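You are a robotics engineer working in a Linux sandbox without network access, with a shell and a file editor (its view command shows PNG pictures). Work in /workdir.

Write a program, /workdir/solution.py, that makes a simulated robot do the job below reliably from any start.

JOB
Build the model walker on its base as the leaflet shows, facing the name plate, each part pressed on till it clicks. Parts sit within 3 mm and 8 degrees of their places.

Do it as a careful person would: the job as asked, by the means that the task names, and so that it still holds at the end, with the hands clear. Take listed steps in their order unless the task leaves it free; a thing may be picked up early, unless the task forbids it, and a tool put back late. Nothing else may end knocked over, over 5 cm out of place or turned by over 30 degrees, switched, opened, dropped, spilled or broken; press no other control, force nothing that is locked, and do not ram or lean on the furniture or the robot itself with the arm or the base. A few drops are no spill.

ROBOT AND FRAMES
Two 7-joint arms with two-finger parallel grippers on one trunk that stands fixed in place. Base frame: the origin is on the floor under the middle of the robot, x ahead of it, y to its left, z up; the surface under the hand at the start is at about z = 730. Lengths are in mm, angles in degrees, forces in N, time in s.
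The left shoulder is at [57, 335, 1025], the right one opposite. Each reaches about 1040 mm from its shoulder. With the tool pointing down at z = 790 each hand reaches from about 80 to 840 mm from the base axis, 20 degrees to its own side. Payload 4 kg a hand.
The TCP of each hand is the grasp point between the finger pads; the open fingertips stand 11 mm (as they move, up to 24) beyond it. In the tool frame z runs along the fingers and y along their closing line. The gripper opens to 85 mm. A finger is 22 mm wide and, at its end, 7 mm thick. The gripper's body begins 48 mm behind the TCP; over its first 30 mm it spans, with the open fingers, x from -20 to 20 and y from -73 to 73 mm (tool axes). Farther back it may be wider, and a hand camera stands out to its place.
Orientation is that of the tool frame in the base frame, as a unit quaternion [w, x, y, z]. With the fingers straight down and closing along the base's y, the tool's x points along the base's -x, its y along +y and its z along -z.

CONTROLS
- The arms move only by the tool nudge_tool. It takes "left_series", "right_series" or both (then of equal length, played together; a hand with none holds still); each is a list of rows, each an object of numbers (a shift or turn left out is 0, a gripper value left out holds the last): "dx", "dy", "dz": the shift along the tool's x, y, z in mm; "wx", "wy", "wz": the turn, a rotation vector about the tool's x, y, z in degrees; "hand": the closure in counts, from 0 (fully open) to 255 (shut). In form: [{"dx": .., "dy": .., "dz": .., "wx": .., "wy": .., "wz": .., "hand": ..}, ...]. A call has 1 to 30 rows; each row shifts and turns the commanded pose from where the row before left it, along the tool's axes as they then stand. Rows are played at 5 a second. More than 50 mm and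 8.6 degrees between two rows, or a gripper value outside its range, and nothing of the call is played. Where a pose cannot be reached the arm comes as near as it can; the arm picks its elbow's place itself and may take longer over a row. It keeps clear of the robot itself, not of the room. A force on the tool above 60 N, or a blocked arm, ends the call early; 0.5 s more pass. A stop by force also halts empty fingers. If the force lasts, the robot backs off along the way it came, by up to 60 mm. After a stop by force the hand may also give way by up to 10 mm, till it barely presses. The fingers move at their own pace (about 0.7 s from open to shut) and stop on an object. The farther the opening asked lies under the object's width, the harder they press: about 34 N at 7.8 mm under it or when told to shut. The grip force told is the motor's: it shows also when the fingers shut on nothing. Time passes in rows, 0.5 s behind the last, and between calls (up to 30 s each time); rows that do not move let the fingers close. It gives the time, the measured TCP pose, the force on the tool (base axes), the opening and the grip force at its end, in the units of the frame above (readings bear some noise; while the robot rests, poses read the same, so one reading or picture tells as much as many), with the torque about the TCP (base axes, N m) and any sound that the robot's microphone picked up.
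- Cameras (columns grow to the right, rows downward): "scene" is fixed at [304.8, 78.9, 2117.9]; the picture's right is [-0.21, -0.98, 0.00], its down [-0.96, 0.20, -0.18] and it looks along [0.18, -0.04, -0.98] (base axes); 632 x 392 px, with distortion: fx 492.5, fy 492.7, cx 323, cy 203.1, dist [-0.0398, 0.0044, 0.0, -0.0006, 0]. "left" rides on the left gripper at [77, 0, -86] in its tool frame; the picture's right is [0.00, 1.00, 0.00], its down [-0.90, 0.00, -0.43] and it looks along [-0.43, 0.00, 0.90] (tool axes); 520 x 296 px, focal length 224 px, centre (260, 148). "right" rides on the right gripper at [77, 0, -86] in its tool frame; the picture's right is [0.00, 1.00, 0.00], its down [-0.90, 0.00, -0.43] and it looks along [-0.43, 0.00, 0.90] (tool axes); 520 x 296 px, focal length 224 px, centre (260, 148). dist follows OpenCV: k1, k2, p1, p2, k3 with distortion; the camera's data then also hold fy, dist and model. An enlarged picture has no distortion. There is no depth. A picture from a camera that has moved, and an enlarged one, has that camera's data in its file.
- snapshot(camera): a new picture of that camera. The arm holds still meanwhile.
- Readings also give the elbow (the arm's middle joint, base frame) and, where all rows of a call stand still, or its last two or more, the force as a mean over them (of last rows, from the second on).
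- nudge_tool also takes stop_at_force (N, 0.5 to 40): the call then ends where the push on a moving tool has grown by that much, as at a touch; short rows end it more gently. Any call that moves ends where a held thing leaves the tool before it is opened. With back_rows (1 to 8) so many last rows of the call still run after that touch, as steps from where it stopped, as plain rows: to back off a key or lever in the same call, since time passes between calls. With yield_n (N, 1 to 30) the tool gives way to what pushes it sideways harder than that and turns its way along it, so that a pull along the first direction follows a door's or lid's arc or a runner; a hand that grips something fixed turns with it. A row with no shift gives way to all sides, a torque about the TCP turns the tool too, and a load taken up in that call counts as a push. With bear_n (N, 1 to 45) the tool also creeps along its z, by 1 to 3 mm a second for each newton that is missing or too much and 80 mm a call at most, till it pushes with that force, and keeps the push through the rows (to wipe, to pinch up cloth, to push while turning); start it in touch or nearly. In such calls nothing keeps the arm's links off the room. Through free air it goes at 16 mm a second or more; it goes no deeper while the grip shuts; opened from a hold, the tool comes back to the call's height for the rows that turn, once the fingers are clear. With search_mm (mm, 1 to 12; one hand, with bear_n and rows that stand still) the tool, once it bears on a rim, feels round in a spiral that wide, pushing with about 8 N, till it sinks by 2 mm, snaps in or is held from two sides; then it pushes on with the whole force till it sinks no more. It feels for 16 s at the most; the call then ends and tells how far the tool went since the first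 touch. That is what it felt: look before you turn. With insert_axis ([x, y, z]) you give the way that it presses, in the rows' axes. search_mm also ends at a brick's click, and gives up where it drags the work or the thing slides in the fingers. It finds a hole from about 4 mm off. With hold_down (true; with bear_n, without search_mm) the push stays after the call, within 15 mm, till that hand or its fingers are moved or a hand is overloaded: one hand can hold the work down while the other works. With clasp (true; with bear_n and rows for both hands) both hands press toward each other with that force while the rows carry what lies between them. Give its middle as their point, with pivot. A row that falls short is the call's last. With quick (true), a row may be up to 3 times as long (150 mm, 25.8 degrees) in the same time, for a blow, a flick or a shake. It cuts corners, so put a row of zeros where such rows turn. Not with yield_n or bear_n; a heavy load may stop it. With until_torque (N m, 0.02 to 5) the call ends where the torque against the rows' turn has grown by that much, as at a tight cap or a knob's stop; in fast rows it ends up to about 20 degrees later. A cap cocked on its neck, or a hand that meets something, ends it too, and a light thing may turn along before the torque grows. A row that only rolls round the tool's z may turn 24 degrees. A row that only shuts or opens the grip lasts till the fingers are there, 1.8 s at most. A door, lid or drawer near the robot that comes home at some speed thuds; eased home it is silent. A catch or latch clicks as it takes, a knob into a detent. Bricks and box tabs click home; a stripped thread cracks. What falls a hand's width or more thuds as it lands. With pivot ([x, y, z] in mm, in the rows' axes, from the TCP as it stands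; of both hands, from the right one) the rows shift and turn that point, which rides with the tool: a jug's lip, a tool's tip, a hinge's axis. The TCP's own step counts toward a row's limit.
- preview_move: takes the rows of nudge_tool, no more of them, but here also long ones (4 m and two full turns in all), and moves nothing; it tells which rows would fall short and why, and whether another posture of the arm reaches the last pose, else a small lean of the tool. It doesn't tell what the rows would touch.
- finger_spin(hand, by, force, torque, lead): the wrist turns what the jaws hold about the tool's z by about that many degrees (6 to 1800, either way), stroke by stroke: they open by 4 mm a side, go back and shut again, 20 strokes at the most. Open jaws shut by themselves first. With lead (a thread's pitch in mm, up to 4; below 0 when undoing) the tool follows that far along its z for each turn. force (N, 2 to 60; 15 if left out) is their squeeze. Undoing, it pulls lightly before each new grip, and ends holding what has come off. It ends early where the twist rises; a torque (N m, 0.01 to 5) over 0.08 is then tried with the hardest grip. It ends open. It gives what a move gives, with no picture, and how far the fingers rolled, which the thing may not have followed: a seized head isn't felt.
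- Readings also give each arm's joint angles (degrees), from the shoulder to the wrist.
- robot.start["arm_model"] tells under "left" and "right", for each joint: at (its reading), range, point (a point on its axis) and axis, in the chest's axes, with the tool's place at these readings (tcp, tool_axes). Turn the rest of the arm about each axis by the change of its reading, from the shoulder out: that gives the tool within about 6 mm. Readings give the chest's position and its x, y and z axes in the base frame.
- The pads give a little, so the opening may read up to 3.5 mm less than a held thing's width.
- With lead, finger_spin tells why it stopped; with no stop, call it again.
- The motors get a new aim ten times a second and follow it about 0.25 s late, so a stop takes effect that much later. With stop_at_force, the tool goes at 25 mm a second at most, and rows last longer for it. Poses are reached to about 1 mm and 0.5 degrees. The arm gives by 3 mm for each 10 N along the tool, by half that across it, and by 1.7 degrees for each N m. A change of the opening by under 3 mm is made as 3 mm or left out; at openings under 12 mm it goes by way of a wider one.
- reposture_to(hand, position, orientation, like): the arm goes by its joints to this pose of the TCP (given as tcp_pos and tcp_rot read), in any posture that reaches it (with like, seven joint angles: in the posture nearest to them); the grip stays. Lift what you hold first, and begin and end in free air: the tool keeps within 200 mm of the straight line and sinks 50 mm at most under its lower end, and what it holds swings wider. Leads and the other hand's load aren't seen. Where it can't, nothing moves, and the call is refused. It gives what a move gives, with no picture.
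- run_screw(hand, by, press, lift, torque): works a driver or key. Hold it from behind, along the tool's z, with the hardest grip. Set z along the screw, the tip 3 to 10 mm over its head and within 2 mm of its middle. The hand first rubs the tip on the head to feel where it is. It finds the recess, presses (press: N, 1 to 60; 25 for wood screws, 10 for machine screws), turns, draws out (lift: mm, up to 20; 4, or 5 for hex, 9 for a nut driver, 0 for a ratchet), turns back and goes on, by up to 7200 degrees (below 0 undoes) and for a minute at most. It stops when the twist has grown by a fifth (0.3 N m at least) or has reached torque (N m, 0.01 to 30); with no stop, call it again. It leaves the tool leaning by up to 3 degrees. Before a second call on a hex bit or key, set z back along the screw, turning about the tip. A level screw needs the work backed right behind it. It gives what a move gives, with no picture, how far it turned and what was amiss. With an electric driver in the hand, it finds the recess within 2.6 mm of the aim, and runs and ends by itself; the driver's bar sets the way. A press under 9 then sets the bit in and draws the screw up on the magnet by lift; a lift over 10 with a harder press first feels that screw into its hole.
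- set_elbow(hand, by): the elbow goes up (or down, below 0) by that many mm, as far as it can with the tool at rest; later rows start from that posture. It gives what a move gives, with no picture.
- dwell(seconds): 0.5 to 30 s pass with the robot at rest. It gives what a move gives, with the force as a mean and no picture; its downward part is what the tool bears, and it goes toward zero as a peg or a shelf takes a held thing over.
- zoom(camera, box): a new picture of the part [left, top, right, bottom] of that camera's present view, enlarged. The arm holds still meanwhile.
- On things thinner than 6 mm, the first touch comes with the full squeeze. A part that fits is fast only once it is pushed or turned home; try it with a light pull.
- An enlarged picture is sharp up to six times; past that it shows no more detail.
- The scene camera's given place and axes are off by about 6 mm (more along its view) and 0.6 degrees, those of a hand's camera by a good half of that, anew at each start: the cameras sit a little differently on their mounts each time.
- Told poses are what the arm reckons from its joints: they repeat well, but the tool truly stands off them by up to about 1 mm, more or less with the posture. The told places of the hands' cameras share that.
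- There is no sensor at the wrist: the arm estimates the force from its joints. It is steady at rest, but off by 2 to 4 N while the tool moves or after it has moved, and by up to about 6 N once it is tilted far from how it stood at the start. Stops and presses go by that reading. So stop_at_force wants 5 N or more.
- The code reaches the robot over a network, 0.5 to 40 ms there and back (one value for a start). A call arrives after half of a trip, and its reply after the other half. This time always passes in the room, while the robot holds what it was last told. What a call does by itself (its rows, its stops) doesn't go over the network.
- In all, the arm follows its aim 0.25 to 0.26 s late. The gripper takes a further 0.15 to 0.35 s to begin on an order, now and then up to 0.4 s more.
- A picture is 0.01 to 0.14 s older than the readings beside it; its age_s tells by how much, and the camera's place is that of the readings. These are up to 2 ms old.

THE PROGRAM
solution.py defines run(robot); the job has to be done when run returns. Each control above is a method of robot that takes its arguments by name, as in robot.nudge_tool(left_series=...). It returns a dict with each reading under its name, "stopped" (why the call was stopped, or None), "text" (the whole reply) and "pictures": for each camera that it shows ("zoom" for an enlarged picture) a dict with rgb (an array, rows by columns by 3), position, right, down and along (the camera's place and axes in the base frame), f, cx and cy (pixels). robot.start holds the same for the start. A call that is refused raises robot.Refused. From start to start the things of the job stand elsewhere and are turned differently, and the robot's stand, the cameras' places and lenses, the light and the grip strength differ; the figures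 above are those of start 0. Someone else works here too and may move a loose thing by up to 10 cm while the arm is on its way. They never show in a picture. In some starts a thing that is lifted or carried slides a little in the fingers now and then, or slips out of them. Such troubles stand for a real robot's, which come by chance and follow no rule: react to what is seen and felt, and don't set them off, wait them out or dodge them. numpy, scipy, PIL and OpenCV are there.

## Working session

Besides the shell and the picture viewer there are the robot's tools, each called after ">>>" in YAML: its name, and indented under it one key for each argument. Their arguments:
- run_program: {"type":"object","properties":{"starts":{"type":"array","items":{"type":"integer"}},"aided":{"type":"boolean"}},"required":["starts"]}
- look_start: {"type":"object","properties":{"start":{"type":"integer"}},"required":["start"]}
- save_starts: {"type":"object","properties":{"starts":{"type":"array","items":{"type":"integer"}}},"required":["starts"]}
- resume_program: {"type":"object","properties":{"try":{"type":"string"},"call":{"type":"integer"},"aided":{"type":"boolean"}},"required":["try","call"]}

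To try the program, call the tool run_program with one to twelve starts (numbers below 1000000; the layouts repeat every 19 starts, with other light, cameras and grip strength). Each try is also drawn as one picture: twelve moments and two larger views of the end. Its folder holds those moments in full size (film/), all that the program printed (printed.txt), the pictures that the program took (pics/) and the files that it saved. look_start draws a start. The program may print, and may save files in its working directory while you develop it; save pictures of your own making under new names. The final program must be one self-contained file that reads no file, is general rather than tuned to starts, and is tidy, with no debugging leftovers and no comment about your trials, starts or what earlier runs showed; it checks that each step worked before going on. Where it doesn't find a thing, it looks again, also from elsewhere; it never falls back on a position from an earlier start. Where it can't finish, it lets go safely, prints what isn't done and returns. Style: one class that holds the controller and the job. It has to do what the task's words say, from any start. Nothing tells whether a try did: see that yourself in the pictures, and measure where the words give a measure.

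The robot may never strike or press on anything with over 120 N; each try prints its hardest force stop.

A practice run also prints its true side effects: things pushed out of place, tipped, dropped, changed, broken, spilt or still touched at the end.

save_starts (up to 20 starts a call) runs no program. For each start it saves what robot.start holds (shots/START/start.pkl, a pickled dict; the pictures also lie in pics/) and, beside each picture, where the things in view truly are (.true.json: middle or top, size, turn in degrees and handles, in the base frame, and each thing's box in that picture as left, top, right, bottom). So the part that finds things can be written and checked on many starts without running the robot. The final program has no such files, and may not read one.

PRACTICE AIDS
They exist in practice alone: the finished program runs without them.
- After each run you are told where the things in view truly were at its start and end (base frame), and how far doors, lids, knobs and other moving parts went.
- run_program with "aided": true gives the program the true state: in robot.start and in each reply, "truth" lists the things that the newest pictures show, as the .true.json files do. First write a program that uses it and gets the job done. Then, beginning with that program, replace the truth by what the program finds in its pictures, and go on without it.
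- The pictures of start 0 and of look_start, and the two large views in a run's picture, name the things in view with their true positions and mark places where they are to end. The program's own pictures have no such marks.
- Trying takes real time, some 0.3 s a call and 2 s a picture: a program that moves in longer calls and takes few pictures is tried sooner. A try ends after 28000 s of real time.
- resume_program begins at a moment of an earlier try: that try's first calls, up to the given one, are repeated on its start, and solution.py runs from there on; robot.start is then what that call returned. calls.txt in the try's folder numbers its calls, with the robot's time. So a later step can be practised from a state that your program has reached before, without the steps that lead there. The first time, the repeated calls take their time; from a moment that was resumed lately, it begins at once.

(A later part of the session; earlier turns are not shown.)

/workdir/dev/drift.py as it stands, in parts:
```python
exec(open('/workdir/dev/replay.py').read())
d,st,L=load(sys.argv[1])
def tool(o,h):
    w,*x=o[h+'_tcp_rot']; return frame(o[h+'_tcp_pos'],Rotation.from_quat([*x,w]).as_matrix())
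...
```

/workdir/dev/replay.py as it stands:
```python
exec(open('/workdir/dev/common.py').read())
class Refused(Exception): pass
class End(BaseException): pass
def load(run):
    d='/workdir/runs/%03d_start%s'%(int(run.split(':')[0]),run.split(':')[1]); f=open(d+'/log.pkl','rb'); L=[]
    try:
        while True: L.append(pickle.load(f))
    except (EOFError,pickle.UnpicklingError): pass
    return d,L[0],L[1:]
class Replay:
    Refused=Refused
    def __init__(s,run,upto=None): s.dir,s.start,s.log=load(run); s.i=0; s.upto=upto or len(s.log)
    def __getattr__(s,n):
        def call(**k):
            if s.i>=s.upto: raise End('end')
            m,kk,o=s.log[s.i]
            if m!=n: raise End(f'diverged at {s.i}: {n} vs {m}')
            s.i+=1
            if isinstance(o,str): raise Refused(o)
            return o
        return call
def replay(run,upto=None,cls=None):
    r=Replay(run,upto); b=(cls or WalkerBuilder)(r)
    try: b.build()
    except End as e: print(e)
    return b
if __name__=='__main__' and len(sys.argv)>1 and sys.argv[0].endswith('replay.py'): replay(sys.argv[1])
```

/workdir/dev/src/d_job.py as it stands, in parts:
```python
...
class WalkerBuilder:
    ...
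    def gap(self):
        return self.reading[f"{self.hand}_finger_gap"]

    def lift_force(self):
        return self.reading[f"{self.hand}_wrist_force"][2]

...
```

```bash
cd /workdir && ls runs; cat runs/016_start5/say.txt; echo; cat runs/016_start6/say.txt
```

```text
002_start0
003_start0
004_start0
005_start3
006_start3
007_start3
008_start3
009_start3
010_start19
010_start20
010_start21
010_start22
010_start23
010_start24
010_start25
010_start26
010_start27
010_start28
011_start2
012_start2
013_start2
014_start2
015_start1
015_start2
015_start3
015_start4
016_start3
016_start5
016_start6
016_start7
017_start3
   6.3 s  leaflet namespace(span=array([-209.21765296,  186.78234704]), x=np.float64(781.1700351718987), slope=np.float64(0.010000000000000175))
  57.4 s  left camera is off by [-2.2 -1.4  5.  -0.5  0.1  0.2], edges agree 0.63
  93.8 s  right camera is off by [ 2.1 -3.8  2.9  0.3 -0.1  0.1], edges agree 0.73
  93.8 s  scene error [  1.6 -14.6] found ['claw arm', 'torso', 'hip', 'straight leg', 'lamp arm', 'bent leg', 'head', 'walker']
  93.8 s  leaflet namespace(span=array([-223.83478315,  172.16521685]), x=np.float64(782.7515261246136), slope=np.float64(0.010000000000000175))
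  93.8 s  bent leg: right 3>3 w18, left 48>45 w18
 100.4 s    sight 1.46 moved [3.5 5.5]
 101.5 s    sight 1.47 moved [0.6 0.4]
 104.8 s    gap 18.0 of 18, force 42.6 off [-0.2 -0.4  0.4  0.1 -0.1 -0.2]
 112.7 s    held 1.44 changed [-0.4 -1.  -0.5  0.5  0.3  0.2]
 117.2 s  bent leg: left 48>45 w18
 131.5 s    sight 1.33 moved [1.9 0.6]
 132.8 s    sight 1.36 moved [0.3 0.5]
 136.3 s    gap 18.0 of 18, force 42.8 off [-0.3 -0.  -0.5 -0.1  0.1 -0.1]
 140.4 s    held 1.24 changed [ 0.8 -0.1 -0.2 -0.7  0.3 -0.1]
 140.4 s    walker 1.32 changed [ 0.4  2.4  0.3  0.5  0.5 -0.3]
 143.5 s    held 1.33 changed [-1.  -0.1  0.8  0.   0.4 -0. ]
 143.5 s    walker 1.35 changed [ 0.3  0.4  0.   0.2 -0.6 -0. ]
 152.1 s    push 8.4/1 7.2/3 6.5/5 6.2/7 4.8/9 4.3/11 3.9/12 3.3/12 -0.6/11 CLICK
 154.9 s  the bent leg has clicked home
 154.9 s  straight leg: left 3>3 w18, left 33>60 w18
 161.1 s    sight 1.45 moved [3.6 0.8]
 162.2 s    sight 1.49 moved [0.4 0.2]
 165.4 s    gap 18.5 of 18, force 42.8 off [ 0.4  0.6  0.3 -0.2 -0.2 -0.1]
 168.3 s    held 1.48 changed [ 0.5  0.1 -0.1  0.   0.4 -0.6]
 175.0 s  straight leg: left 33>60 w18
 183.0 s    sight 1.46 moved [0.3 0.3]
 184.2 s    sight 1.46 moved [0.6 0.2]
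 187.9 s    gap 18.0 of 18, force 42.7 off [ 0.1  0.1 -0.2  0.  -0.1 -0.1]
 191.9 s    held 1.35 changed [-0.2  0.2  0.2  0.1  0.6 -0.3]
 191.9 s    walker 1.36 changed [ 0.4 -0.   0.1 -1.4 -1.   0.4]
 193.7 s    held 1.33 changed [-0.2  0.1  0.3  0.2 -0.1 -0.1]
 193.7 s    walker 1.36 changed [-0.2  0.2  0.2  0.1 -0.1  0.1]
 210.8 s    push 8.4/-0 8.5/3 8.4/6~~~~~~~~~~~ 6.0/3 5.5/5 5.5/7 4.2/9 3.8/10 3.0/13 -0.9/10 CLICK
 213.7 s  the straight leg has clicked home
 213.7 s  hip: left 15>14 w62.2
 220.8 s    sight 1.55 moved [4.3 1.7]
 221.8 s    sight 1.55 moved [0.2 0.1]
 226.4 s    gap 62.0 of 62.2, force 42.3 off [ 0.1  0.1  0.   0.1  0.2 -0.1]
 228.9 s    held 1.52 changed [-0.5  0.2  0.  -0.1  0.  -0.2]
 228.9 s    walker 1.30 changed [-0.7 -1.  -0.9  0.2  0.6 -1.1]
 230.8 s    held 1.53 changed [ 0.1 -0.  -0.1  0.1 -0.2  0.1]
 230.8 s    walker 1.32 changed [ 0.3  0.5 -0.1  0.4  0.1  0.4]
 254.9 s    push 9.1/0 9.0/2 8.9/5 8.6/7~~~~~~~~~~~~~~ 8.7/6 8.7/8 8.7/11 8.6/13 8.6/15 8.7/18 8.7/20 8.7/22 8.3/24 6.6/24 6.5/26 6.5/28 5.9/29 
 256.4 s    held 1.50 changed [-0.3  0.6  1.5  2.2 -0.   0.3]
 256.4 s    walker 1.30 changed [-0.   0.2  0.   0.1  0.3  0.8]
 256.4 s    no click, off [-2.9  1.4  9.2  0.8 -2.5 -0.7]
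 258.6 s    held 1.52 changed [-0.   0.  -0.   0.4  0.1  0.3]
 258.6 s    walker 1.27 changed [-0.7  0.2  0.5 -0.5 -0.2 -0.8]
 260.5 s    held 1.52 changed [ 0.   0.   0.   0.1 -0.1  0.1]
 260.5 s    walker 1.31 changed [ 0.4 -0.1 -0.3  0.1  0.1  0.3]
 272.8 s    push 9.0/1 8.5/2 8.2/4 8.1/7~~~ 6.6/5 6.5/6 6.4/9 4.8/10 4.4/11 3.7/13 0.4/12 CLICK
 275.9 s  the hip has clicked home
 275.9 s  torso: left 15>15 w43.1
 281.0 s    sight 1.42 moved [4.3 3.5]
 282.3 s    sight 1.42 moved [0.3 0.3]
 287.4 s    gap 43.2 of 43.1, force 42.9 off [ 0.4 -0.5 -0.3 -0.2 -0.1 -0.1]
 291.9 s    held 1.45 changed [ 0.4  0.3 -0.3 -0.2 -0.   0.3]
 291.9 s    walker 1.32 changed [-0.1  0.8 -0.4 -0.  -0.1  0.2]
 293.8 s    held 1.45 changed [ 0. -0. -0. -0.  0.  0.]
 293.8 s    walker 1.31 changed [-0.   0.1  0.2 -0.2  0.  -0.1]
 311.6 s    push 9.5/-0 9.2/3 9.2/5 9.0/7~~~~~~~~~~ 6.9/4 6.3/6 6.1/7 4.9/8 4.5/10 4.1/11 3.6/13 -0.1/11 CLICK
 314.7 s  the torso has clicked home
 314.7 s  claw arm: left 38>60 w22, right 15>15 w22
 322.9 s    sight 1.53 moved [3.  1.3]
 324.1 s    sight 1.53 moved [0.3 0.4]
 328.9 s    gap 22.0 of 22, force 42.5 off [-0.   0.3 -0.8 -0.1  0.1  0.1]
 333.4 s    held 1.48 changed [-0.6  0.2  1.8  0.3  0.3  0.5]
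 339.4 s  claw arm: left 15>15 w22
 346.0 s    sight 1.38 moved [1.7 0.7]
 347.1 s    sight 1.36 moved [0.4 0.9]
 351.1 s    gap 22.0 of 22, force 42.6 off [ 0.6  0.1 -0.3 -0.1 -0.3  0.1]
 354.4 s    held 1.38 changed [ 0.9  0.3  0.1 -0.  -0.7  0.6]
 354.4 s    walker 1.37 changed [-0.  -0.1 -0.3  0.3  0.4 -0. ]
 354.4 s  trouble: the claw arm has shifted too far in the fingers
 362.7 s  claw arm: left 30>30 w22
 367.5 s    sight 1.39 moved [0.7 0.4]
 368.6 s    sight 1.47 moved [0.7 0.6]
 371.7 s    gap 22.0 of 22, force 42.6 off [-0.6 -0.7 -0.1 -0.1  0.4  0.4]
 374.9 s    held 1.41 changed [-1.1 -1.   2.2 -1.   0.1 -0.7]
 374.9 s    walker 1.31 changed [ 0.4 -0.1  0.3  0.  -0.1  0.1]
 374.9 s  trouble: the claw arm has shifted too far in the fingers
 382.3 s  claw arm: left 15>15 w22
 391.2 s    sight 1.51 moved [2.9 0.8]
 392.3 s    sight 1.51 moved [0.1 0.4]
 395.7 s    gap 22.0 of 22, force 43.2 off [-0.2  0.1 -0.3  0.1  0.1 -0.3]
 398.8 s    held 1.25 changed [-0.1  0.7 -0.2  0.5  0.2  0.1]
 398.8 s    walker 1.37 changed [-0.5  0.1  0.1 -0.   0.1 -0.2]
 401.0 s    held 1.35 changed [ 0.4 -0.8 -0.7 -0.5  0.2  0.1]
 401.0 s    walker 1.37 changed [ 0.2 -0.2 -0.  -0.1 -0.1 -0.2]
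 410.2 s    push 7.3/2 6.1/4 5.5/6 5.0/7 4.5/8 3.4/10 2.8/10 2.0/12 1.2/13 -3.0/10 CLICK
 413.4 s  the claw arm has clicked home
 413.4 s  lamp arm: left 27>45 w22
 422.2 s    sight 1.44 moved [3.7 0.7]
 423.3 s    sight 1.42 moved [0.3 0.6]
 426.7 s    gap 22.0 of 22, force 42.3 off [ 0.3 -0.6 -0.4 -0.1 -0.1  0.1]
 429.5 s    held 1.46 changed [-0.7  0.   2.4 -0.2 -0.1  0.2]
 429.5 s    walker 1.38 changed [ 0.3  0.4  0.2  0.1 -1.1 -0.1]
 431.8 s    held 1.45 changed [ 0.   0.  -0.1  0.1 -0.   0. ]
 431.8 s    walker 1.36 changed [-0.1 -0.4 -0.2 -0.2 -0.3  0.6]
 439.1 s    push 11.0/2 9.9/4 9.3/5 8.8/6 7.0/8 6.6/9 2.8/6 CLICK
 442.2 s  the lamp arm has clicked home
 442.2 s  head: left 15>13 w28
 451.2 s    sight 1.43 moved [2.8 1.3]
 452.4 s    sight 1.41 moved [0.4 0.6]
 456.3 s    gap 28.0 of 28, force 43.0 off [-0.2  0.6  0.3  0.1 -0.  -0.1]
 462.5 s    held 1.31 changed [-0.9  0.4 -0.3  0.1  1.8  0.2]
 462.5 s    walker 1.30 changed [-0.8  0.1 -0.2  0.1  0.2  0.6]
 464.4 s    held 1.30 changed [-1.1 -0.   1.   0.3  1.2  0.1]
 464.4 s    walker 1.29 changed [-0.3 -0.   0.4 -0.  -0.1  0. ]
 473.1 s    push 9.9/2 8.9/4 8.6/5 8.2/6 7.0/7 6.5/9 5.9/11 5.6/12 1.5/12 CLICK
 477.9 s  the head has clicked home
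 483.8 s  the walker is built
ERR bent 0.0,-0.6,0.4/3/1 stra -0.3,-0.6,0.4/-1/1 hip -1.1,-0.1,0.5/0/0 tors -1.9,-0.1,0.5/2/0 claw -0.1,-0.4,0.2/2/1 lamp -1.7,1.3,1.2/0/1 head -1.1,0.1,0.5/1/2

  10.3 s  leaflet namespace(span=array([-146.13868519,  239.86131481]), x=np.float64(774.0565887284506), slope=np.float64(0.020000000000000184))
  66.0 s  right camera is off by [-1.4 -1.5  1.   0.2 -0.4  0.1], edges agree 0.74
  96.5 s  left camera is off by [ 0.4 -0.1 -1.8  0.   0.1 -0.4], edges agree 0.71
  96.5 s  scene error [3.6 6.1] found ['claw arm', 'torso', 'hip', 'bent leg', 'straight leg', 'lamp arm', 'head', 'walker']
  96.5 s  leaflet namespace(span=array([-140.04097375,  245.95902625]), x=np.float64(777.7021295214493), slope=np.float64(0.020000000000000184))
  96.5 s  bent leg: right 33>60 w18, left 15>15 w17
 111.4 s    sight 1.41 moved [1.7 1.5]
 112.8 s    sight 1.48 moved [0.9 0.4]
 115.9 s    gap 17.9 of 18, force 31.6 off [-0.1  0.1  0.1  0.2 -0.1  0.2]
 119.9 s    held 1.45 changed [ 0.5 -0.1 -0.5  0.   0.4 -0. ]
 124.2 s  bent leg: right 15>15 w18
 128.7 s    sight 1.40 moved [1.1 1.4]
 129.9 s    sight 1.41 moved [0.4 0.6]
 134.7 s    gap 17.9 of 18, force 31.5 off [ 0.4 -0.5  0.1  0.1 -0.1  0.1]
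 137.6 s    held 1.38 changed [ 1.3 -0.2 -0.8 -0.4 -0.3 -0.2]
 137.6 s    walker 1.43 changed [-0.   0.1 -0.1 -0.3  0.4 -0.2]
 140.2 s    held 1.39 changed [-0.4 -0.   0.4  0.1  0.2 -0.2]
 140.2 s    walker 1.44 changed [ 0.1 -0.1  0.4  0.4  0.1 -0. ]
 150.2 s    push 8.3/0 7.5/2 6.4/4 5.8/5 5.4/8 5.2/9 3.9/10 3.1/12 3.0/13 2.5/15 -1.0/13 CLICK
 153.1 s  the bent leg has clicked home
 153.1 s  straight leg: right 33>60 w18
 160.8 s    sight 1.45 moved [4.2 3.2]
 162.1 s    sight 1.48 moved [0.5 0.2]
 166.4 s    gap 17.9 of 18, force 32.0 off [ 0.4 -0.5  0.2 -0.  -0.2  0.2]
 172.2 s    held 1.37 changed [ 1.  -0.1  0.1  0.   0.2 -0.1]
 172.2 s    walker 1.36 changed [-0.3  0.5  0.8 -0.9 -1.1  0.4]
 174.0 s    held 1.36 changed [-0.1  0.   0.3  0.1 -0.1  0. ]
 174.0 s    walker 1.34 changed [-0.  -0.2 -1.  -0.2 -0.3 -0. ]
 182.6 s    push 9.1/1 7.7/2 7.0/3 6.5/6 6.0/8 5.0/10 4.3/12 3.8/14 0.2/11 CLICK
 186.8 s  the straight leg has clicked home
 186.8 s  hip: left 15>14 w27.6
 200.7 s    sight 1.51 moved [1.8 4.1]
 201.8 s    sight 1.49 moved [0.3 0.1]
 205.6 s    gap 27.6 of 27.6, force 32.0 off [ 0.4 -0.1 -0.5 -0.1 -0.1 -0.3]
 210.1 s    held 1.50 changed [-1.3  0.5  1.   0.1  0.1  0.4]
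 210.1 s    walker 1.37 changed [ 0.3  0.  -0.5  0.7  0.3  0. ]
 212.0 s    held 1.50 changed [ 0.   0.  -0.1  0.  -0.   0. ]
 212.0 s    walker 1.37 changed [ 0.1 -0.1  0.1  0.  -0.2 -0. ]
 229.1 s    push 10.1/2 10.0/3 10.2/6~~~~~~~~~~~ 8.2/5 7.8/6 6.5/7 6.0/8 5.4/11 4.9/12 0.9/10 CLICK
 232.2 s  the hip has clicked home
 232.2 s  torso: left 15>14 w43.1
 238.1 s    sight 1.46 moved [4.3 1.4]
 239.5 s    sight 1.46 moved [0.5 0.3]
 244.3 s    gap 42.8 of 43.1, force 31.9 off [-0.   0.6  0.5  0.   0.2  0.1]
 247.3 s    held 1.49 changed [-0.3  0.6 -0.6  0.2 -0.2  0.6]
 247.3 s    walker 1.35 changed [ 0.2  0.3 -0.2  0.8  0.3 -0.1]
 249.1 s    held 1.49 changed [-0.1  0.   0.  -0.   0.1 -0. ]
 249.1 s    walker 1.36 changed [-0.3  0.1  0.4 -0.1  0.1 -0. ]
 257.8 s    push 9.6/-0 8.4/2 7.5/4 6.7/7 6.4/8 5.2/10 4.9/11 4.3/14 0.3/9 CLICK
 260.9 s  the torso has clicked home
 260.9 s  claw arm: left 38>60 w22, left 15>14 w22
 270.3 s    sight 1.51 moved [1.6 1.6]
 271.5 s    sight 1.50 moved [0.6 0.4]
 275.5 s    gap 22.0 of 22, force 31.8 off [ 0.1  0.2 -0.6 -0.1  0.  -0.3]
 279.8 s    held 1.48 changed [-0.5  0.4  0.7 -0.1  0.6 -0. ]
 285.8 s  claw arm: left 15>14 w22
 291.9 s    sight 1.38 moved [0.5 0.8]
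 293.0 s    sight 1.39 moved [0.1 0.3]
 297.6 s    gap 22.0 of 22, force 31.5 off [ 0.4  0.6  0.3  0.  -0.1 -0.2]
 301.2 s    held 1.37 changed [ 0.7  0.6 -0.4  0.1 -0.9  1. ]
 301.2 s    walker 1.44 changed [ 0.5  0.4 -0.   0.   0.7 -0.2]
 303.4 s    held 1.37 changed [-0.2 -0.1  0.1 -0.  -0.1  0.4]
 303.4 s    walker 1.42 changed [-0.3  0.3  0.3 -0.  -0.   0. ]
 312.2 s    push 8.4/-0 6.8/1 5.8/3 5.1/6 4.6/8 3.5/9 2.7/11 2.1/12 -1.4/10 CLICK
 315.4 s  the claw arm has clicked home
 315.4 s  lamp arm: left 12>60 w22, left 15>15 w22
 321.9 s    sight 1.50 moved [2.4 0.8]
 323.1 s    sight 1.48 moved [0.4 0.7]
 327.4 s    gap 22.0 of 22, force 31.1 off [-0.2  0.5  0.2 -0.3  0.1 -0.2]
 331.0 s    held 1.34 changed [-0.4  0.3 -0.5 -0.   1.1 -0.2]
 336.9 s  lamp arm: left 15>15 w22
 346.4 s    sight 1.37 moved [0.5 0.7]
 347.5 s    sight 1.38 moved [0.4 0.4]
 352.3 s    gap 22.0 of 22, force 31.8 off [-0.4  0.2 -0.6  0.1 -0.1 -0. ]
 354.5 s    held 1.34 changed [ 0.3  0.6  0.7  0.5 -0.8  0.1]
 354.5 s    walker 1.43 changed [-0.9 -1.7 -0.6 -0.5  0.1 -0.3]
 356.8 s    held 1.36 changed [ 0.3  0.3 -0.2  0.4 -0.3 -0.7]
 356.8 s    walker 1.40 changed [ 0.2 -0.   0.5 -0.1  0.  -0. ]
 365.4 s    push 8.3/1 7.1/2 5.8/4 5.6/5 4.6/8 4.1/10 3.2/10 2.3/13 -1.4/10 CLICK
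 369.8 s  the lamp arm has clicked home
 369.8 s  head: left 15>15 w26
 376.3 s    sight 1.44 moved [3.6 3.4]
 377.4 s    sight 1.41 moved [0.6 0.3]
 382.2 s    gap 26.0 of 26, force 31.7 off [ 0.2 -0.3  0.1 -0.1  0.   0.1]
 385.3 s    held 1.35 changed [-0.8  0.3 -0.1  0.   1.2  0.3]
 385.3 s    walker 1.34 changed [ 1.2 -0.3  0.9 -0.1  0.   0.6]
 387.2 s    held 1.37 changed [ 0.1  0.  -0.1 -0.   0.1  0.1]
 387.2 s    walker 1.34 changed [ 0.   0.1  0.3  0.  -0.  -0. ]
 396.6 s    push 9.9/1 8.3/2 7.4/4 6.5/6 5.8/7 4.5/8 3.9/10 3.1/13 2.6/14 -0.9/14 CLICK
 399.7 s  the head has clicked home
 404.1 s  the walker is built
ERR bent -0.4,-0.2,0.4/-1/0 stra -0.2,-0.2,0.4/0/0 hip 0.3,-0.2,0.5/-1/0 tors 0.7,-0.1,0.5/-1/0 claw 0.7,-0.2,0.2/0/1 lamp 0.2,-1.1,0.2/0/2 head 0.3,-1.0,0.5/-1/1
```

```bash
cd /workdir && cat runs/015_start1/say.txt; echo; cat runs/015_start4/say.txt; cat runs/017*/printed.txt
```

```text
   6.3 s  leaflet namespace(span=array([-248.26176089,  155.73823911]), x=np.float64(822.2587693857216), slope=np.float64(0.010000000000000175))
  56.3 s  right camera is off by [ 1.2  1.9 -3.7 -0.2 -0.9  0.5], edges agree 0.51
  86.6 s  left camera is off by [-0.4  2.3 -6.9  0.1 -0.2  0.3], edges agree 0.68
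  86.6 s  scene error [-14.3  -1.3] found ['claw arm', 'torso', 'hip', 'bent leg', 'straight leg', 'lamp arm', 'head', 'walker']
  86.6 s  leaflet namespace(span=array([-249.60583568,  154.39416432]), x=np.float64(807.9532406721979), slope=np.float64(0.010000000000000175))
  86.6 s  bent leg: left 18>18 w18, left 48>45 w18
  95.7 s    sight 1.40 moved [2.1 1.5]
  96.9 s    sight 1.44 moved [0.2 0.5]
 100.1 s    gap 18.0 of 18, force 45.1 off [ 0.7  0.   0.1  0.1  0.2 -0.1]
 103.0 s    held 1.41 changed [-0.1 -0.   0.1  0.7 -0.4  0.5]
 109.4 s  bent leg: left 48>45 w18
 117.6 s    sight 1.35 moved [0.7 0.5]
 119.1 s    sight 1.35 moved [0.7 0.4]
 122.4 s    gap 18.0 of 18, force 44.9 off [-0.1  0.1  0.8  0.1 -0.1 -0.1]
 128.3 s    held 1.28 changed [-0.4  0.   0.4 -0.   0.2 -0.2]
 128.3 s    walker 1.32 changed [ 0.7 -0.2  0.2  0.7 -0.   0.1]
 130.2 s    held 1.29 changed [ 0.4  0.  -0.6 -0.   0.1 -0. ]
 130.2 s    walker 1.19 changed [ 1.4 -0.5 -0.  -1.5 -1.6 -0.9]
 139.4 s    push 8.8/1 7.5/4 7.0/4 6.7/6 5.6/8 4.8/10 4.4/11 3.8/14 0.2/12 CLICK
 143.9 s  the bent leg has clicked home
 143.9 s  straight leg: left 33>58 w18
 149.8 s    sight 1.45 moved [2.7 5.2]
 151.0 s    sight 1.46 moved [0.8 0.1]
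 154.2 s    gap 18.0 of 18, force 44.7 off [ 0.  -0.1  0.3 -0.1 -0.  -0.2]
 158.0 s    held 1.32 changed [ 1.6 -0.1  0.  -0.1 -1.8 -0. ]
 158.0 s    walker 1.27 changed [-1.1  0.7 -0.5  0.5  1.2  0.8]
 160.0 s    held 1.30 changed [-0.3 -0.   0.3 -0.1  0.  -0. ]
 160.0 s    walker 1.30 changed [-0.5 -0.5  0.2 -0.2  0.3  0.7]
 173.7 s    push 9.2/2 7.7/5 7.4/7 7.3/8~~~~~~ 6.3/6 5.7/9 5.2/11 4.5/13 0.6/11 CLICK
 176.7 s  the straight leg has clicked home
 176.7 s  hip: left 15>15 w62.2
 186.3 s    sight 1.50 moved [3.3 0.3]
 187.5 s    sight 1.49 moved [0.4 0.2]
 193.0 s    gap 62.0 of 62.2, force 44.7 off [ 0.1 -0.9 -0.3  0.1  0.1 -0.3]
 197.0 s    held 1.47 changed [-1.3 -0.1 -0.2 -0.2  0.4 -0.1]
 197.0 s    walker 1.34 changed [-0.5  0.1 -0.2  0.   0.1 -0.9]
 199.7 s    held 1.47 changed [-0.1  0.   0.2 -0.2  0.1 -0.1]
 199.7 s    walker 1.33 changed [-0.1  0.1 -0.2  0.   0.1  0.2]
 208.2 s    push 9.0/2 8.3/5 7.6/6 7.4/8 6.4/9 5.5/11 5.0/13 1.5/11 CLICK
 211.4 s  the hip has clicked home
 211.4 s  torso: right 15>15 w43.1
 223.0 s    sight 1.43 moved [2.6 4.8]
 224.1 s    sight 1.44 moved [0.8 1. ]
 228.5 s    gap 43.2 of 43.1, force 44.3 off [-0.1 -0.5  0.1  0.  -0.1 -0.3]
 231.1 s    held 1.45 changed [-0.5 -0.5 -0.7 -0.6 -0.1 -0.6]
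 231.1 s    walker 1.34 changed [-0.5  0.8  0.5  1.1  0.7 -0.6]
 233.0 s    held 1.46 changed [ 0.  -0.1  0.  -0.2  0.1 -0. ]
 233.0 s    walker 1.34 changed [ 0.1 -0.8  0.1  0.3  0.2  0. ]
 252.7 s    push 8.8/2 8.7/6 8.7/9~~~~~~~~~~~~ 6.4/7 6.0/9 5.7/11 4.7/13 4.4/14 3.5/16 3.1/18 -0.5/15 CLICK
 255.9 s  the torso has clicked home
 255.9 s  claw arm: left 38>60 w22, right 15>14 w22
 271.4 s    sight 1.45 moved [3.3 0.4]
 272.7 s    sight 1.45 moved [1.2 0.1]
 277.8 s    gap 22.0 of 22, force 44.4 off [ 0.1 -0.2  0.1 -0.   0.1  0. ]
 277.8 s  trouble: there is no way to carry the claw arm
 285.3 s  claw arm: left 38>60 w22, right 15>14 w22
 295.6 s    sight 1.47 moved [1.1 0.6]
 296.8 s    sight 1.48 moved [0.4 0.4]
 300.9 s    gap 22.0 of 22, force 44.7 off [-0.2  0.3 -0.5 -0.4 -0.4  0.2]
 306.5 s    held 1.30 changed [ 0.5 -0.2 -0.1 -0.3 -0.9  1.5]
 311.3 s  claw arm: left 15>16 w22
 321.4 s    sight 1.40 moved [0.9 1.2]
 322.7 s    sight 1.43 moved [0.4 0.7]
 326.9 s    gap 22.0 of 22, force 45.4 off [ 0.1  0.2 -0.2 -0.2 -0.3  0.3]
 329.6 s    held 1.38 changed [ 1.5 -0.2 -0.6 -0.7 -1.5  0. ]
 329.6 s    walker 1.38 changed [ 0.7 -0.5 -0.4 -0.7 -0.6  1.1]
 332.2 s    held 1.38 changed [-0.4  0.   0.3  0.1  0.1  0.3]
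 332.2 s    walker 1.38 changed [-0.2  0.2  0.4 -0.1 -0.   0.3]
 340.7 s    push 6.5/1 5.4/3 4.5/4 4.0/6 3.0/7 2.1/9 1.6/11 -1.8/8 CLICK
 343.9 s  the claw arm has clicked home
 343.9 s  lamp arm: left 27>45 w22
 350.9 s    sight 1.46 moved [1.8 3.2]
 350.9 s  lamp arm: left 12>60 w22
 356.4 s    sight 1.48 moved [0.2 0.8]
 357.6 s    sight 1.47 moved [0.2 0.8]
 361.4 s    gap 22.0 of 22, force 44.8 off [-0.   0.   0.   0.1 -0.3 -0.1]
 364.6 s    held 1.34 changed [-0.7 -0.   0.5 -0.3  1.  -0.1]
 364.6 s    walker 1.38 changed [ 1.2  0.6 -0.   0.1 -1.7  0.1]
 367.0 s    held 1.29 changed [ 0.2 -0.1 -0.3 -0.1  0.  -0.3]
 367.0 s    walker 1.38 changed [-0.5  1.3  0.3  0.5  0.1  0.5]
 376.2 s    push 7.4/1 6.5/2 5.3/3 4.4/4 3.6/6 2.4/7 1.7/8 1.2/10 -2.2/7 CLICK
 379.5 s  the lamp arm has clicked home
 379.5 s  head: left 15>14 w26
 388.7 s    sight 1.43 moved [2.5 2.4]
 389.9 s    sight 1.43 moved [0.9 0.4]
 394.0 s    gap 26.0 of 26, force 44.7 off [0.3 0.2 0.3 0.1 0.4 0.3]
 398.2 s    held 1.31 changed [-1.6 -0.3  0.2 -0.3  3.1  0.1]
 398.2 s    walker 1.28 changed [-1.  -1.5  0.7 -0.7  1.  -0.8]
 400.2 s    held 1.33 changed [-0.9 -0.   1.  -0.1  0.9  0. ]
 400.2 s    walker 1.32 changed [ 0.1  0.1 -0.1 -0.  -0.   0.1]
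 408.8 s    push 8.7/2 7.7/5 7.2/7 6.9/9 5.8/11 5.3/13 4.7/14 1.4/12 CLICK
 412.0 s  the head has clicked home
 416.7 s  the walker is built

   6.6 s  leaflet namespace(span=array([-26.75767247, 315.24232753]), x=np.float64(807.6254067857783), slope=np.float64(0.11000000000000026))
  57.7 s  right camera is off by [-0.7  2.4 -2.8 -0.5  0.2 -0.4], edges agree 0.72
  88.3 s  left camera is off by [ 2.8 -2.6  3.  -0.5  0.4  0.1], edges agree 0.75
  88.3 s  scene error [-2.5 -0.3] found ['torso', 'claw arm', 'straight leg', 'lamp arm', 'hip', 'bent leg', 'head', 'walker']
  88.3 s  leaflet namespace(span=array([-27.10324433, 314.89675567]), x=np.float64(805.0799058384714), slope=np.float64(0.11000000000000026))
  88.3 s  bent leg: left 33>60 w18, left 15>15 w17
  94.9 s    sight 1.41 moved [4.1 3.3]
  96.2 s    sight 1.48 moved [0.3 0.8]
 100.6 s    gap 17.9 of 18, force 28.9 off [ 0.3  0.5  0.6 -0.1 -0.1  0.3]
 104.4 s    held 1.48 changed [-0.7 -0.4 -0.6 -0.2  0.6 -0.1]
 108.8 s  bent leg: left 15>15 w17
 115.3 s    sight 1.38 moved [1.4 0.5]
 116.4 s    sight 1.40 moved [0.8 0.1]
 121.3 s    gap 16.8 of 17, force 30.0 off [-0.5 -0.5 -0.   0.1  0.1 -0.1]
 123.5 s    held 1.38 changed [-1.6 -0.2  1.3  0.4  2.6 -0.2]
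 123.5 s    walker 1.44 changed [-0.3  0.   0.6 -0.1  0.9 -0.2]
 125.4 s    held 1.36 changed [ 0.  -0.  -0.1  0.   0.   0.1]
 125.4 s    walker 1.44 changed [ 0.2  0.2 -0.2 -0.1  0.  -0. ]
 133.6 s    push 8.8/2 7.6/3 6.5/5 6.1/8 4.9/10 4.1/12 3.8/14 0.2/12 CLICK
 136.8 s  the bent leg has clicked home
 136.8 s  straight leg: left 33>60 w18, left 15>15 w17
 143.7 s    sight 1.48 moved [6.  1.6]
 145.1 s    sight 1.50 moved [0.7 0.6]
 148.9 s    gap 17.9 of 18, force 29.7 off [ 0.1  0.   0.5 -0.   0.1  0.1]
 152.1 s    held 1.45 changed [-0.5 -0.6  0.1 -0.4  0.6  0.1]
 158.3 s  straight leg: left 15>15 w17
 164.9 s    sight 1.40 moved [0.6 0.4]
 166.0 s    sight 1.34 moved [0.4 0.3]
 171.1 s    gap 16.8 of 17, force 29.5 off [-0.2 -0.2  0.4 -0.3  0.1  0.2]
 172.9 s    held 1.32 changed [ 0.3 -0.2 -1.   0.5 -0.1 -0. ]
 172.9 s    walker 1.40 changed [-0.5 -0.3 -0.2 -0.2 -0.1  0.4]
 174.9 s    held 1.35 changed [ 0.5  0.1 -0.7  0.  -0.1  0. ]
 174.9 s    walker 1.40 changed [-0.2 -0.1 -0.2 -0.1 -0.1  0.1]
 183.8 s    push 8.9/1 7.3/1 6.2/3 5.1/5 4.6/8 3.7/9 2.8/11 2.3/13 -1.6/8 CLICK
 186.8 s  the straight leg has clicked home
 186.8 s  hip: left 15>16 w27.6
 192.9 s    sight 1.51 moved [2.6 5.8]
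 194.1 s    sight 1.53 moved [0.3 0.1]
 198.7 s    gap 27.7 of 27.6, force 29.8 off [ 0.1 -0.1 -0.4  0.1  0.2 -0. ]
 201.1 s    held 1.52 changed [-1.5 -0.2  0.   0.2 -0.1  0.1]
 201.1 s    walker 1.35 changed [-0.   0.8 -0.3  0.3 -0.3 -0.3]
 202.9 s    held 1.53 changed [ 0.   0.   0.   0.1 -0.1  0. ]
 202.9 s    walker 1.36 changed [-0.   0.2  0.1 -0.1 -0.2  0. ]
 211.1 s    push 9.7/1 8.3/4 7.3/5 6.7/7 5.4/8 4.5/11 4.3/13 0.8/11 CLICK
 214.2 s  the hip has clicked home
 214.2 s  torso: left 15>15 w43.1
 219.7 s    sight 1.47 moved [3.6 3.3]
 220.8 s    sight 1.49 moved [0.2 0.5]
 226.6 s    gap 42.8 of 43.1, force 29.2 off [-0.2 -0.6  0.3 -0.   0.1 -0. ]
 229.4 s    held 1.49 changed [-0.9 -0.1 -0.3  0.3 -0.1  0. ]
 229.4 s    walker 1.36 changed [-0.3  0.5 -0.1  0.6 -0.9 -0.3]
 231.2 s    held 1.49 changed [-0.1  0.   0.1 -0.   0.  -0. ]
 231.2 s    walker 1.35 changed [ 0.1 -0.1  0.2  0.1 -0.2  0. ]
 240.1 s    push 9.6/1 8.7/4 7.9/5 7.4/8 6.7/10 5.4/10 4.6/13 4.2/15 0.1/13 CLICK
 243.4 s  the torso has clicked home
 243.4 s  claw arm: left 38>60 w22, left 15>14 w22
 250.9 s    sight 1.51 moved [4.4 3.4]
 252.1 s    sight 1.53 moved [0.5 0.6]
 256.3 s    gap 22.1 of 22, force 29.7 off [-0.5  0.4 -0.4  0.   0.2 -0.1]
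 256.3 s  trouble: there is no way to carry the claw arm
 266.0 s  claw arm: left 15>14 w22
 272.6 s    sight 1.43 moved [1.2 0.1]
 273.8 s    sight 1.45 moved [0.3 0.3]
 277.5 s    gap 22.1 of 22, force 30.5 off [-0.6  0.1  0.1 -0.2 -0.  -0.1]
 280.5 s    held 1.39 changed [ 0.6 -0.4 -1.5 -0.4 -1.  -0.1]
 280.5 s    walker 1.39 changed [-0.2 -0.3  0.  -0.1  0.8  0.5]
 282.6 s    held 1.40 changed [-0.2 -0.1  0.3 -0.1 -0.1  0.3]
 282.6 s    walker 1.41 changed [ 0.   0.1  0.3 -0.1 -0.1 -0.3]
 291.6 s    push 6.6/2 5.9/3 5.1/4 4.4/7 3.5/8 2.6/9 1.5/11 1.0/12 -2.1/11 CLICK
 294.7 s  the claw arm has clicked home
 294.7 s  lamp arm: left 27>45 w22
 303.6 s    sight 1.44 moved [5.8 1.8]
 304.9 s    sight 1.43 moved [0.9 0.9]
 309.8 s    gap 22.1 of 22, force 29.5 off [ 0.7  0.2  0.2 -0.1 -0.3  0. ]
 314.5 s    held 1.43 changed [-2.   0.4  2.7  0.1 -0.   0.4]
 314.5 s    walker 1.38 changed [ 0.1  0.1 -0.8 -0.2 -0.7  1.6]
 314.5 s  trouble: the lamp arm has shifted too far in the fingers
 321.6 s  lamp arm: left 15>14 w22
 327.8 s    sight 1.45 moved [2.3 1. ]
 329.0 s    sight 1.48 moved [0.9 0.7]
 333.0 s    gap 22.1 of 22, force 29.8 off [-0.2  0.1 -0.  -0.1 -0.   0.1]
 335.4 s    held 1.48 changed [-1.3 -0.3  0.5 -0.1  0.5 -0. ]
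 335.4 s    walker 1.32 changed [-0.4 -0.3  0.3  0.  -0.  -0.2]
 337.8 s    held 1.47 changed [ 0.3  0.2 -0.2  0.4 -0.1 -0.2]
 337.8 s    walker 1.30 changed [-0.3  0.1 -0.   0.3  0.1 -1.2]
 345.9 s    push 7.3/2 6.7/4 5.9/6 5.0/9 3.8/12 3.3/14 3.0/16 -0.4/14 CLICK
 349.1 s  the lamp arm has clicked home
 349.1 s  head: left 15>15 w26
 365.7 s    sight 1.48 moved [3.7 2. ]
 367.0 s    sight 1.49 moved [0.6 0.5]
 371.0 s    gap 26.0 of 26, force 29.7 off [-0.4 -0.2  0.3  0.1  0.1 -0.2]
 374.2 s    held 1.41 changed [-0.8 -0.4  0.2  0.   2.9  0.3]
 374.2 s    walker 1.28 changed [ 0.3  0.4  1.3  0.1  0.6 -1.9]
 376.1 s    held 1.38 changed [ 0.2  0.1 -0.4  0.2  0.1  0.1]
 376.1 s    walker 1.29 changed [-0.1  0.2  0.2  0.1  0.1  0.1]
 385.1 s    push 8.6/0 7.4/2 6.0/4 5.2/5 4.9/7 3.8/8 3.1/10 2.7/12 -1.0/10 CLICK
 388.3 s  the head has clicked home
 394.1 s  the walker is built
0.0,0.0 air 0.1,-0.2,0.5 end 0.3,-0.6,-5.0 f 3
1.0,0.0 air 0.2,0.1,0.0 end 0.8,-0.4,-5.2 f 5
0.5,0.9 air 0.3,0.2,0.7 end 0.3,0.2,-4.7 f 4
-0.5,0.9 air -0.1,0.0,0.7 end 0.0,0.4,-4.6 f 3
-1.0,0.0 air 0.2,-0.3,0.8 end -0.8,-0.3,-5.1 f 3
-0.5,-0.9 air -0.2,-0.4,0.4 end -0.9,-1.6,-4.8 f 4
0.5,-0.9 air -0.3,-0.6,0.9 end 0.2,-1.7,-4.7 f 3
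2.0,0.0 air -0.2,-0.5,1.2 end 1.9,-0.9,-3.6 f 6
1.6,1.2 air -0.1,-0.5,1.3 end 0.9,0.6,-3.6 f 5
0.6,1.9 air -0.5,-0.4,1.6 end 0.5,1.5,-3.5 f 4
-0.6,1.9 air -0.5,-0.2,1.5 end -0.9,1.5,-3.5 f 5
-1.6,1.2 air -0.6,-0.6,2.1 end -2.1,0.5,-3.5 f 5
-2.0,0.0 air -0.7,-0.7,2.1 end -3.1,-1.2,-3.6 f 2
-1.6,-1.2 air -0.6,-0.5,2.0 end -2.8,-2.0,-3.6 f 3
-0.6,-1.9 air -1.3,-0.3,2.1 end -1.6,-2.4,-3.8 f 4
0.6,-1.9 air -1.3,-0.8,2.3 end -0.9,-2.5,-3.6 f 3
1.6,-1.2 air -1.9,-0.7,2.5 end -0.3,-1.8,-4.1 f 2
3.0,0.0 air -1.4,-0.8,2.7 end 0.9,-0.9,-4.8 f 2
2.6,1.5 air -1.5,-0.7,2.8 end 0.7,0.5,-4.3 f 2
1.5,2.6 air -1.9,-0.9,2.6 end 0.0,1.3,-3.7 f 3
0.0,3.0 air -1.4,-0.9,3.2 end -2.4,2.5,-3.6 f 3
-1.5,2.6 air -2.2,-1.0,3.4 end -3.7,1.7,-3.7 f 3
-2.6,1.5 air -2.3,-0.7,3.1 end -4.6,0.5,-3.9 f 2
-3.0,0.0 air -1.9,-0.9,3.3 end -4.9,-0.9,-3.6 f 2
-2.6,-1.5 air -1.9,-0.7,3.5 end -4.3,-2.3,-3.8 f 2
-1.5,-2.6 air -2.7,-0.9,3.2 end -4.2,-3.6,-3.7 f 2
-0.0,-3.0 air -2.4,-1.0,3.6 end -2.3,-4.2,-3.8 f 0
1.5,-2.6 air -2.6,-1.0,3.5 end -1.2,-3.6,-3.6 f -0
2.6,-1.5 air -2.6,-1.5,4.0 end 0.1,-3.0,-3.7 f 1
```

```bash
cd /workdir/dev && cat common.py && cat > gather.py <<'EOF'
exec(open('/workdir/dev/replay.py').read())
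import copy
data=[]
class G(WalkerBuilder):
    def say(s,t):
        if t.startswith('  push') and data: data[-1]['trace']=t
    def look(s,*a,**k):
        s.lastview=super().look(*a,**k); return s.lastview
    def fetch(s,name,move):
        r=super().fetch(name,move)
        if r: s.grasp=s.held.tool.copy(); s.planned=move.grip.tool; s.views=[]
        return r
    def see_joint(s):
        w=s.poses['walker'].copy()
        r=super().see_joint(); v=s.lastview
        s.views.append(dict(picture=v.picture,pose=v.pose,tool=v.tool,gap=s.gap(),gains=s.cameras[s.hand].gains.copy(),corr=s.cameras[s.hand].correction.copy(),before=w,walker=s.poses['walker'].copy(),held=s.held.tool.copy()))
        return r
    def press(s,seat):
        d=dict(run=RUN,name=s.held.name,built=list(s.built),grasp=s.grasp,planned=s.planned,views=list(s.views),seat=seat,held=s.held.tool.copy(),width=s.held.width,hand=s.hand,poses={k:v.copy() for k,v in s.poses.items()},steps=[])
        data.append(d); s.rec=d['steps']
        r=super().press(seat); s.rec=None; d['clicked']=r
        return r
    def nudge(s,rows,**o):
        r=super().nudge(rows,**o)
        if getattr(s,'rec',None) is not None: s.rec.append((s.tool(),np.array(s.reading[s.hand+'_wrist_force']),s.reading.get('heard','')))
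        return r
for RUN in sys.argv[2:]:
    replay(RUN,cls=G); print(RUN,len(data),flush=True)
pickle.dump(data,open(sys.argv[1],'wb'))
EOF
(time python3 gather.py g1.pkl 15:1 15:2 15:3 15:4 > g1.txt 2>&1 &) ; time python3 gather.py g2.pkl 16:3 16:5 16:6 16:7; sleep 20; cat g1.txt
```

```text
import time,pickle,glob,json,sys,os
exec(''.join(open(f).read() for f in sorted(glob.glob('/workdir/dev/src/[a-z]_*.py'))))
np.set_printoptions(precision=2,suppress=True,linewidth=170)
TN=dict(zip(['model base','bent model leg','straight model leg','model hip block','model torso','claw arm','lamp arm','model head'],['base','bent leg','straight leg','hip','torso','claw arm','lamp arm','head']))
def truthposes(things,K):
    out={}
    for t in things:
        if t['name'] in TN:
            n=TN[t['name']]; T=turn('z',t['yaw']+(180 if t['tilt']>90 else 0))@turn('y',-t['tilt']); V=np.vstack([b.corners for b in K[n].bodies])
            T[:3,3]=np.array(t['centre'])-T[:3,:3]@((V.min(0)+V.max(0))/2); out[n]=T
    return out
def overlay(rgb,view,items,scale=1):
    im=cv2.resize((255*(rgb[...,::-1]/255.)**.75).astype('u1'),None,fx=scale,fy=scale,interpolation=cv2.INTER_CUBIC)
    for i,(sh,T) in enumerate(items):
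        e=visible_edges(view,sh,T,[x for j,x in enumerate(items) if j!=i])
        for p in project(view,apply(T,e.points)): cv2.circle(im,tuple((((p+.5)*scale-.5)*16).astype(int)),10,[(0,255,0),(255,255,0),(255,0,255)][i%3],-1,cv2.LINE_AA,4)
    return im
def tiles(T,out,c=3):
    h,w=max(t.shape[0] for t in T),max(t.shape[1] for t in T); T=[np.pad(t,((0,h-t.shape[0]),(0,w-t.shape[1]),(0,0))) for t in T]
    while len(T)%c: T.append(T[0]*0)
    cv2.imwrite(out,np.vstack([np.hstack(T[i:i+c]) for i in range(0,len(T),c)]))
16:3 7
16:5 15
16:6 22
16:7 31
15:1 7
15:2 14
15:3 23
15:4 30
real	7m11.142s
user	6m58.112s
sys	0m2.321s

real	8m3.053s
user	7m49.378s
sys	0m2.764s
```

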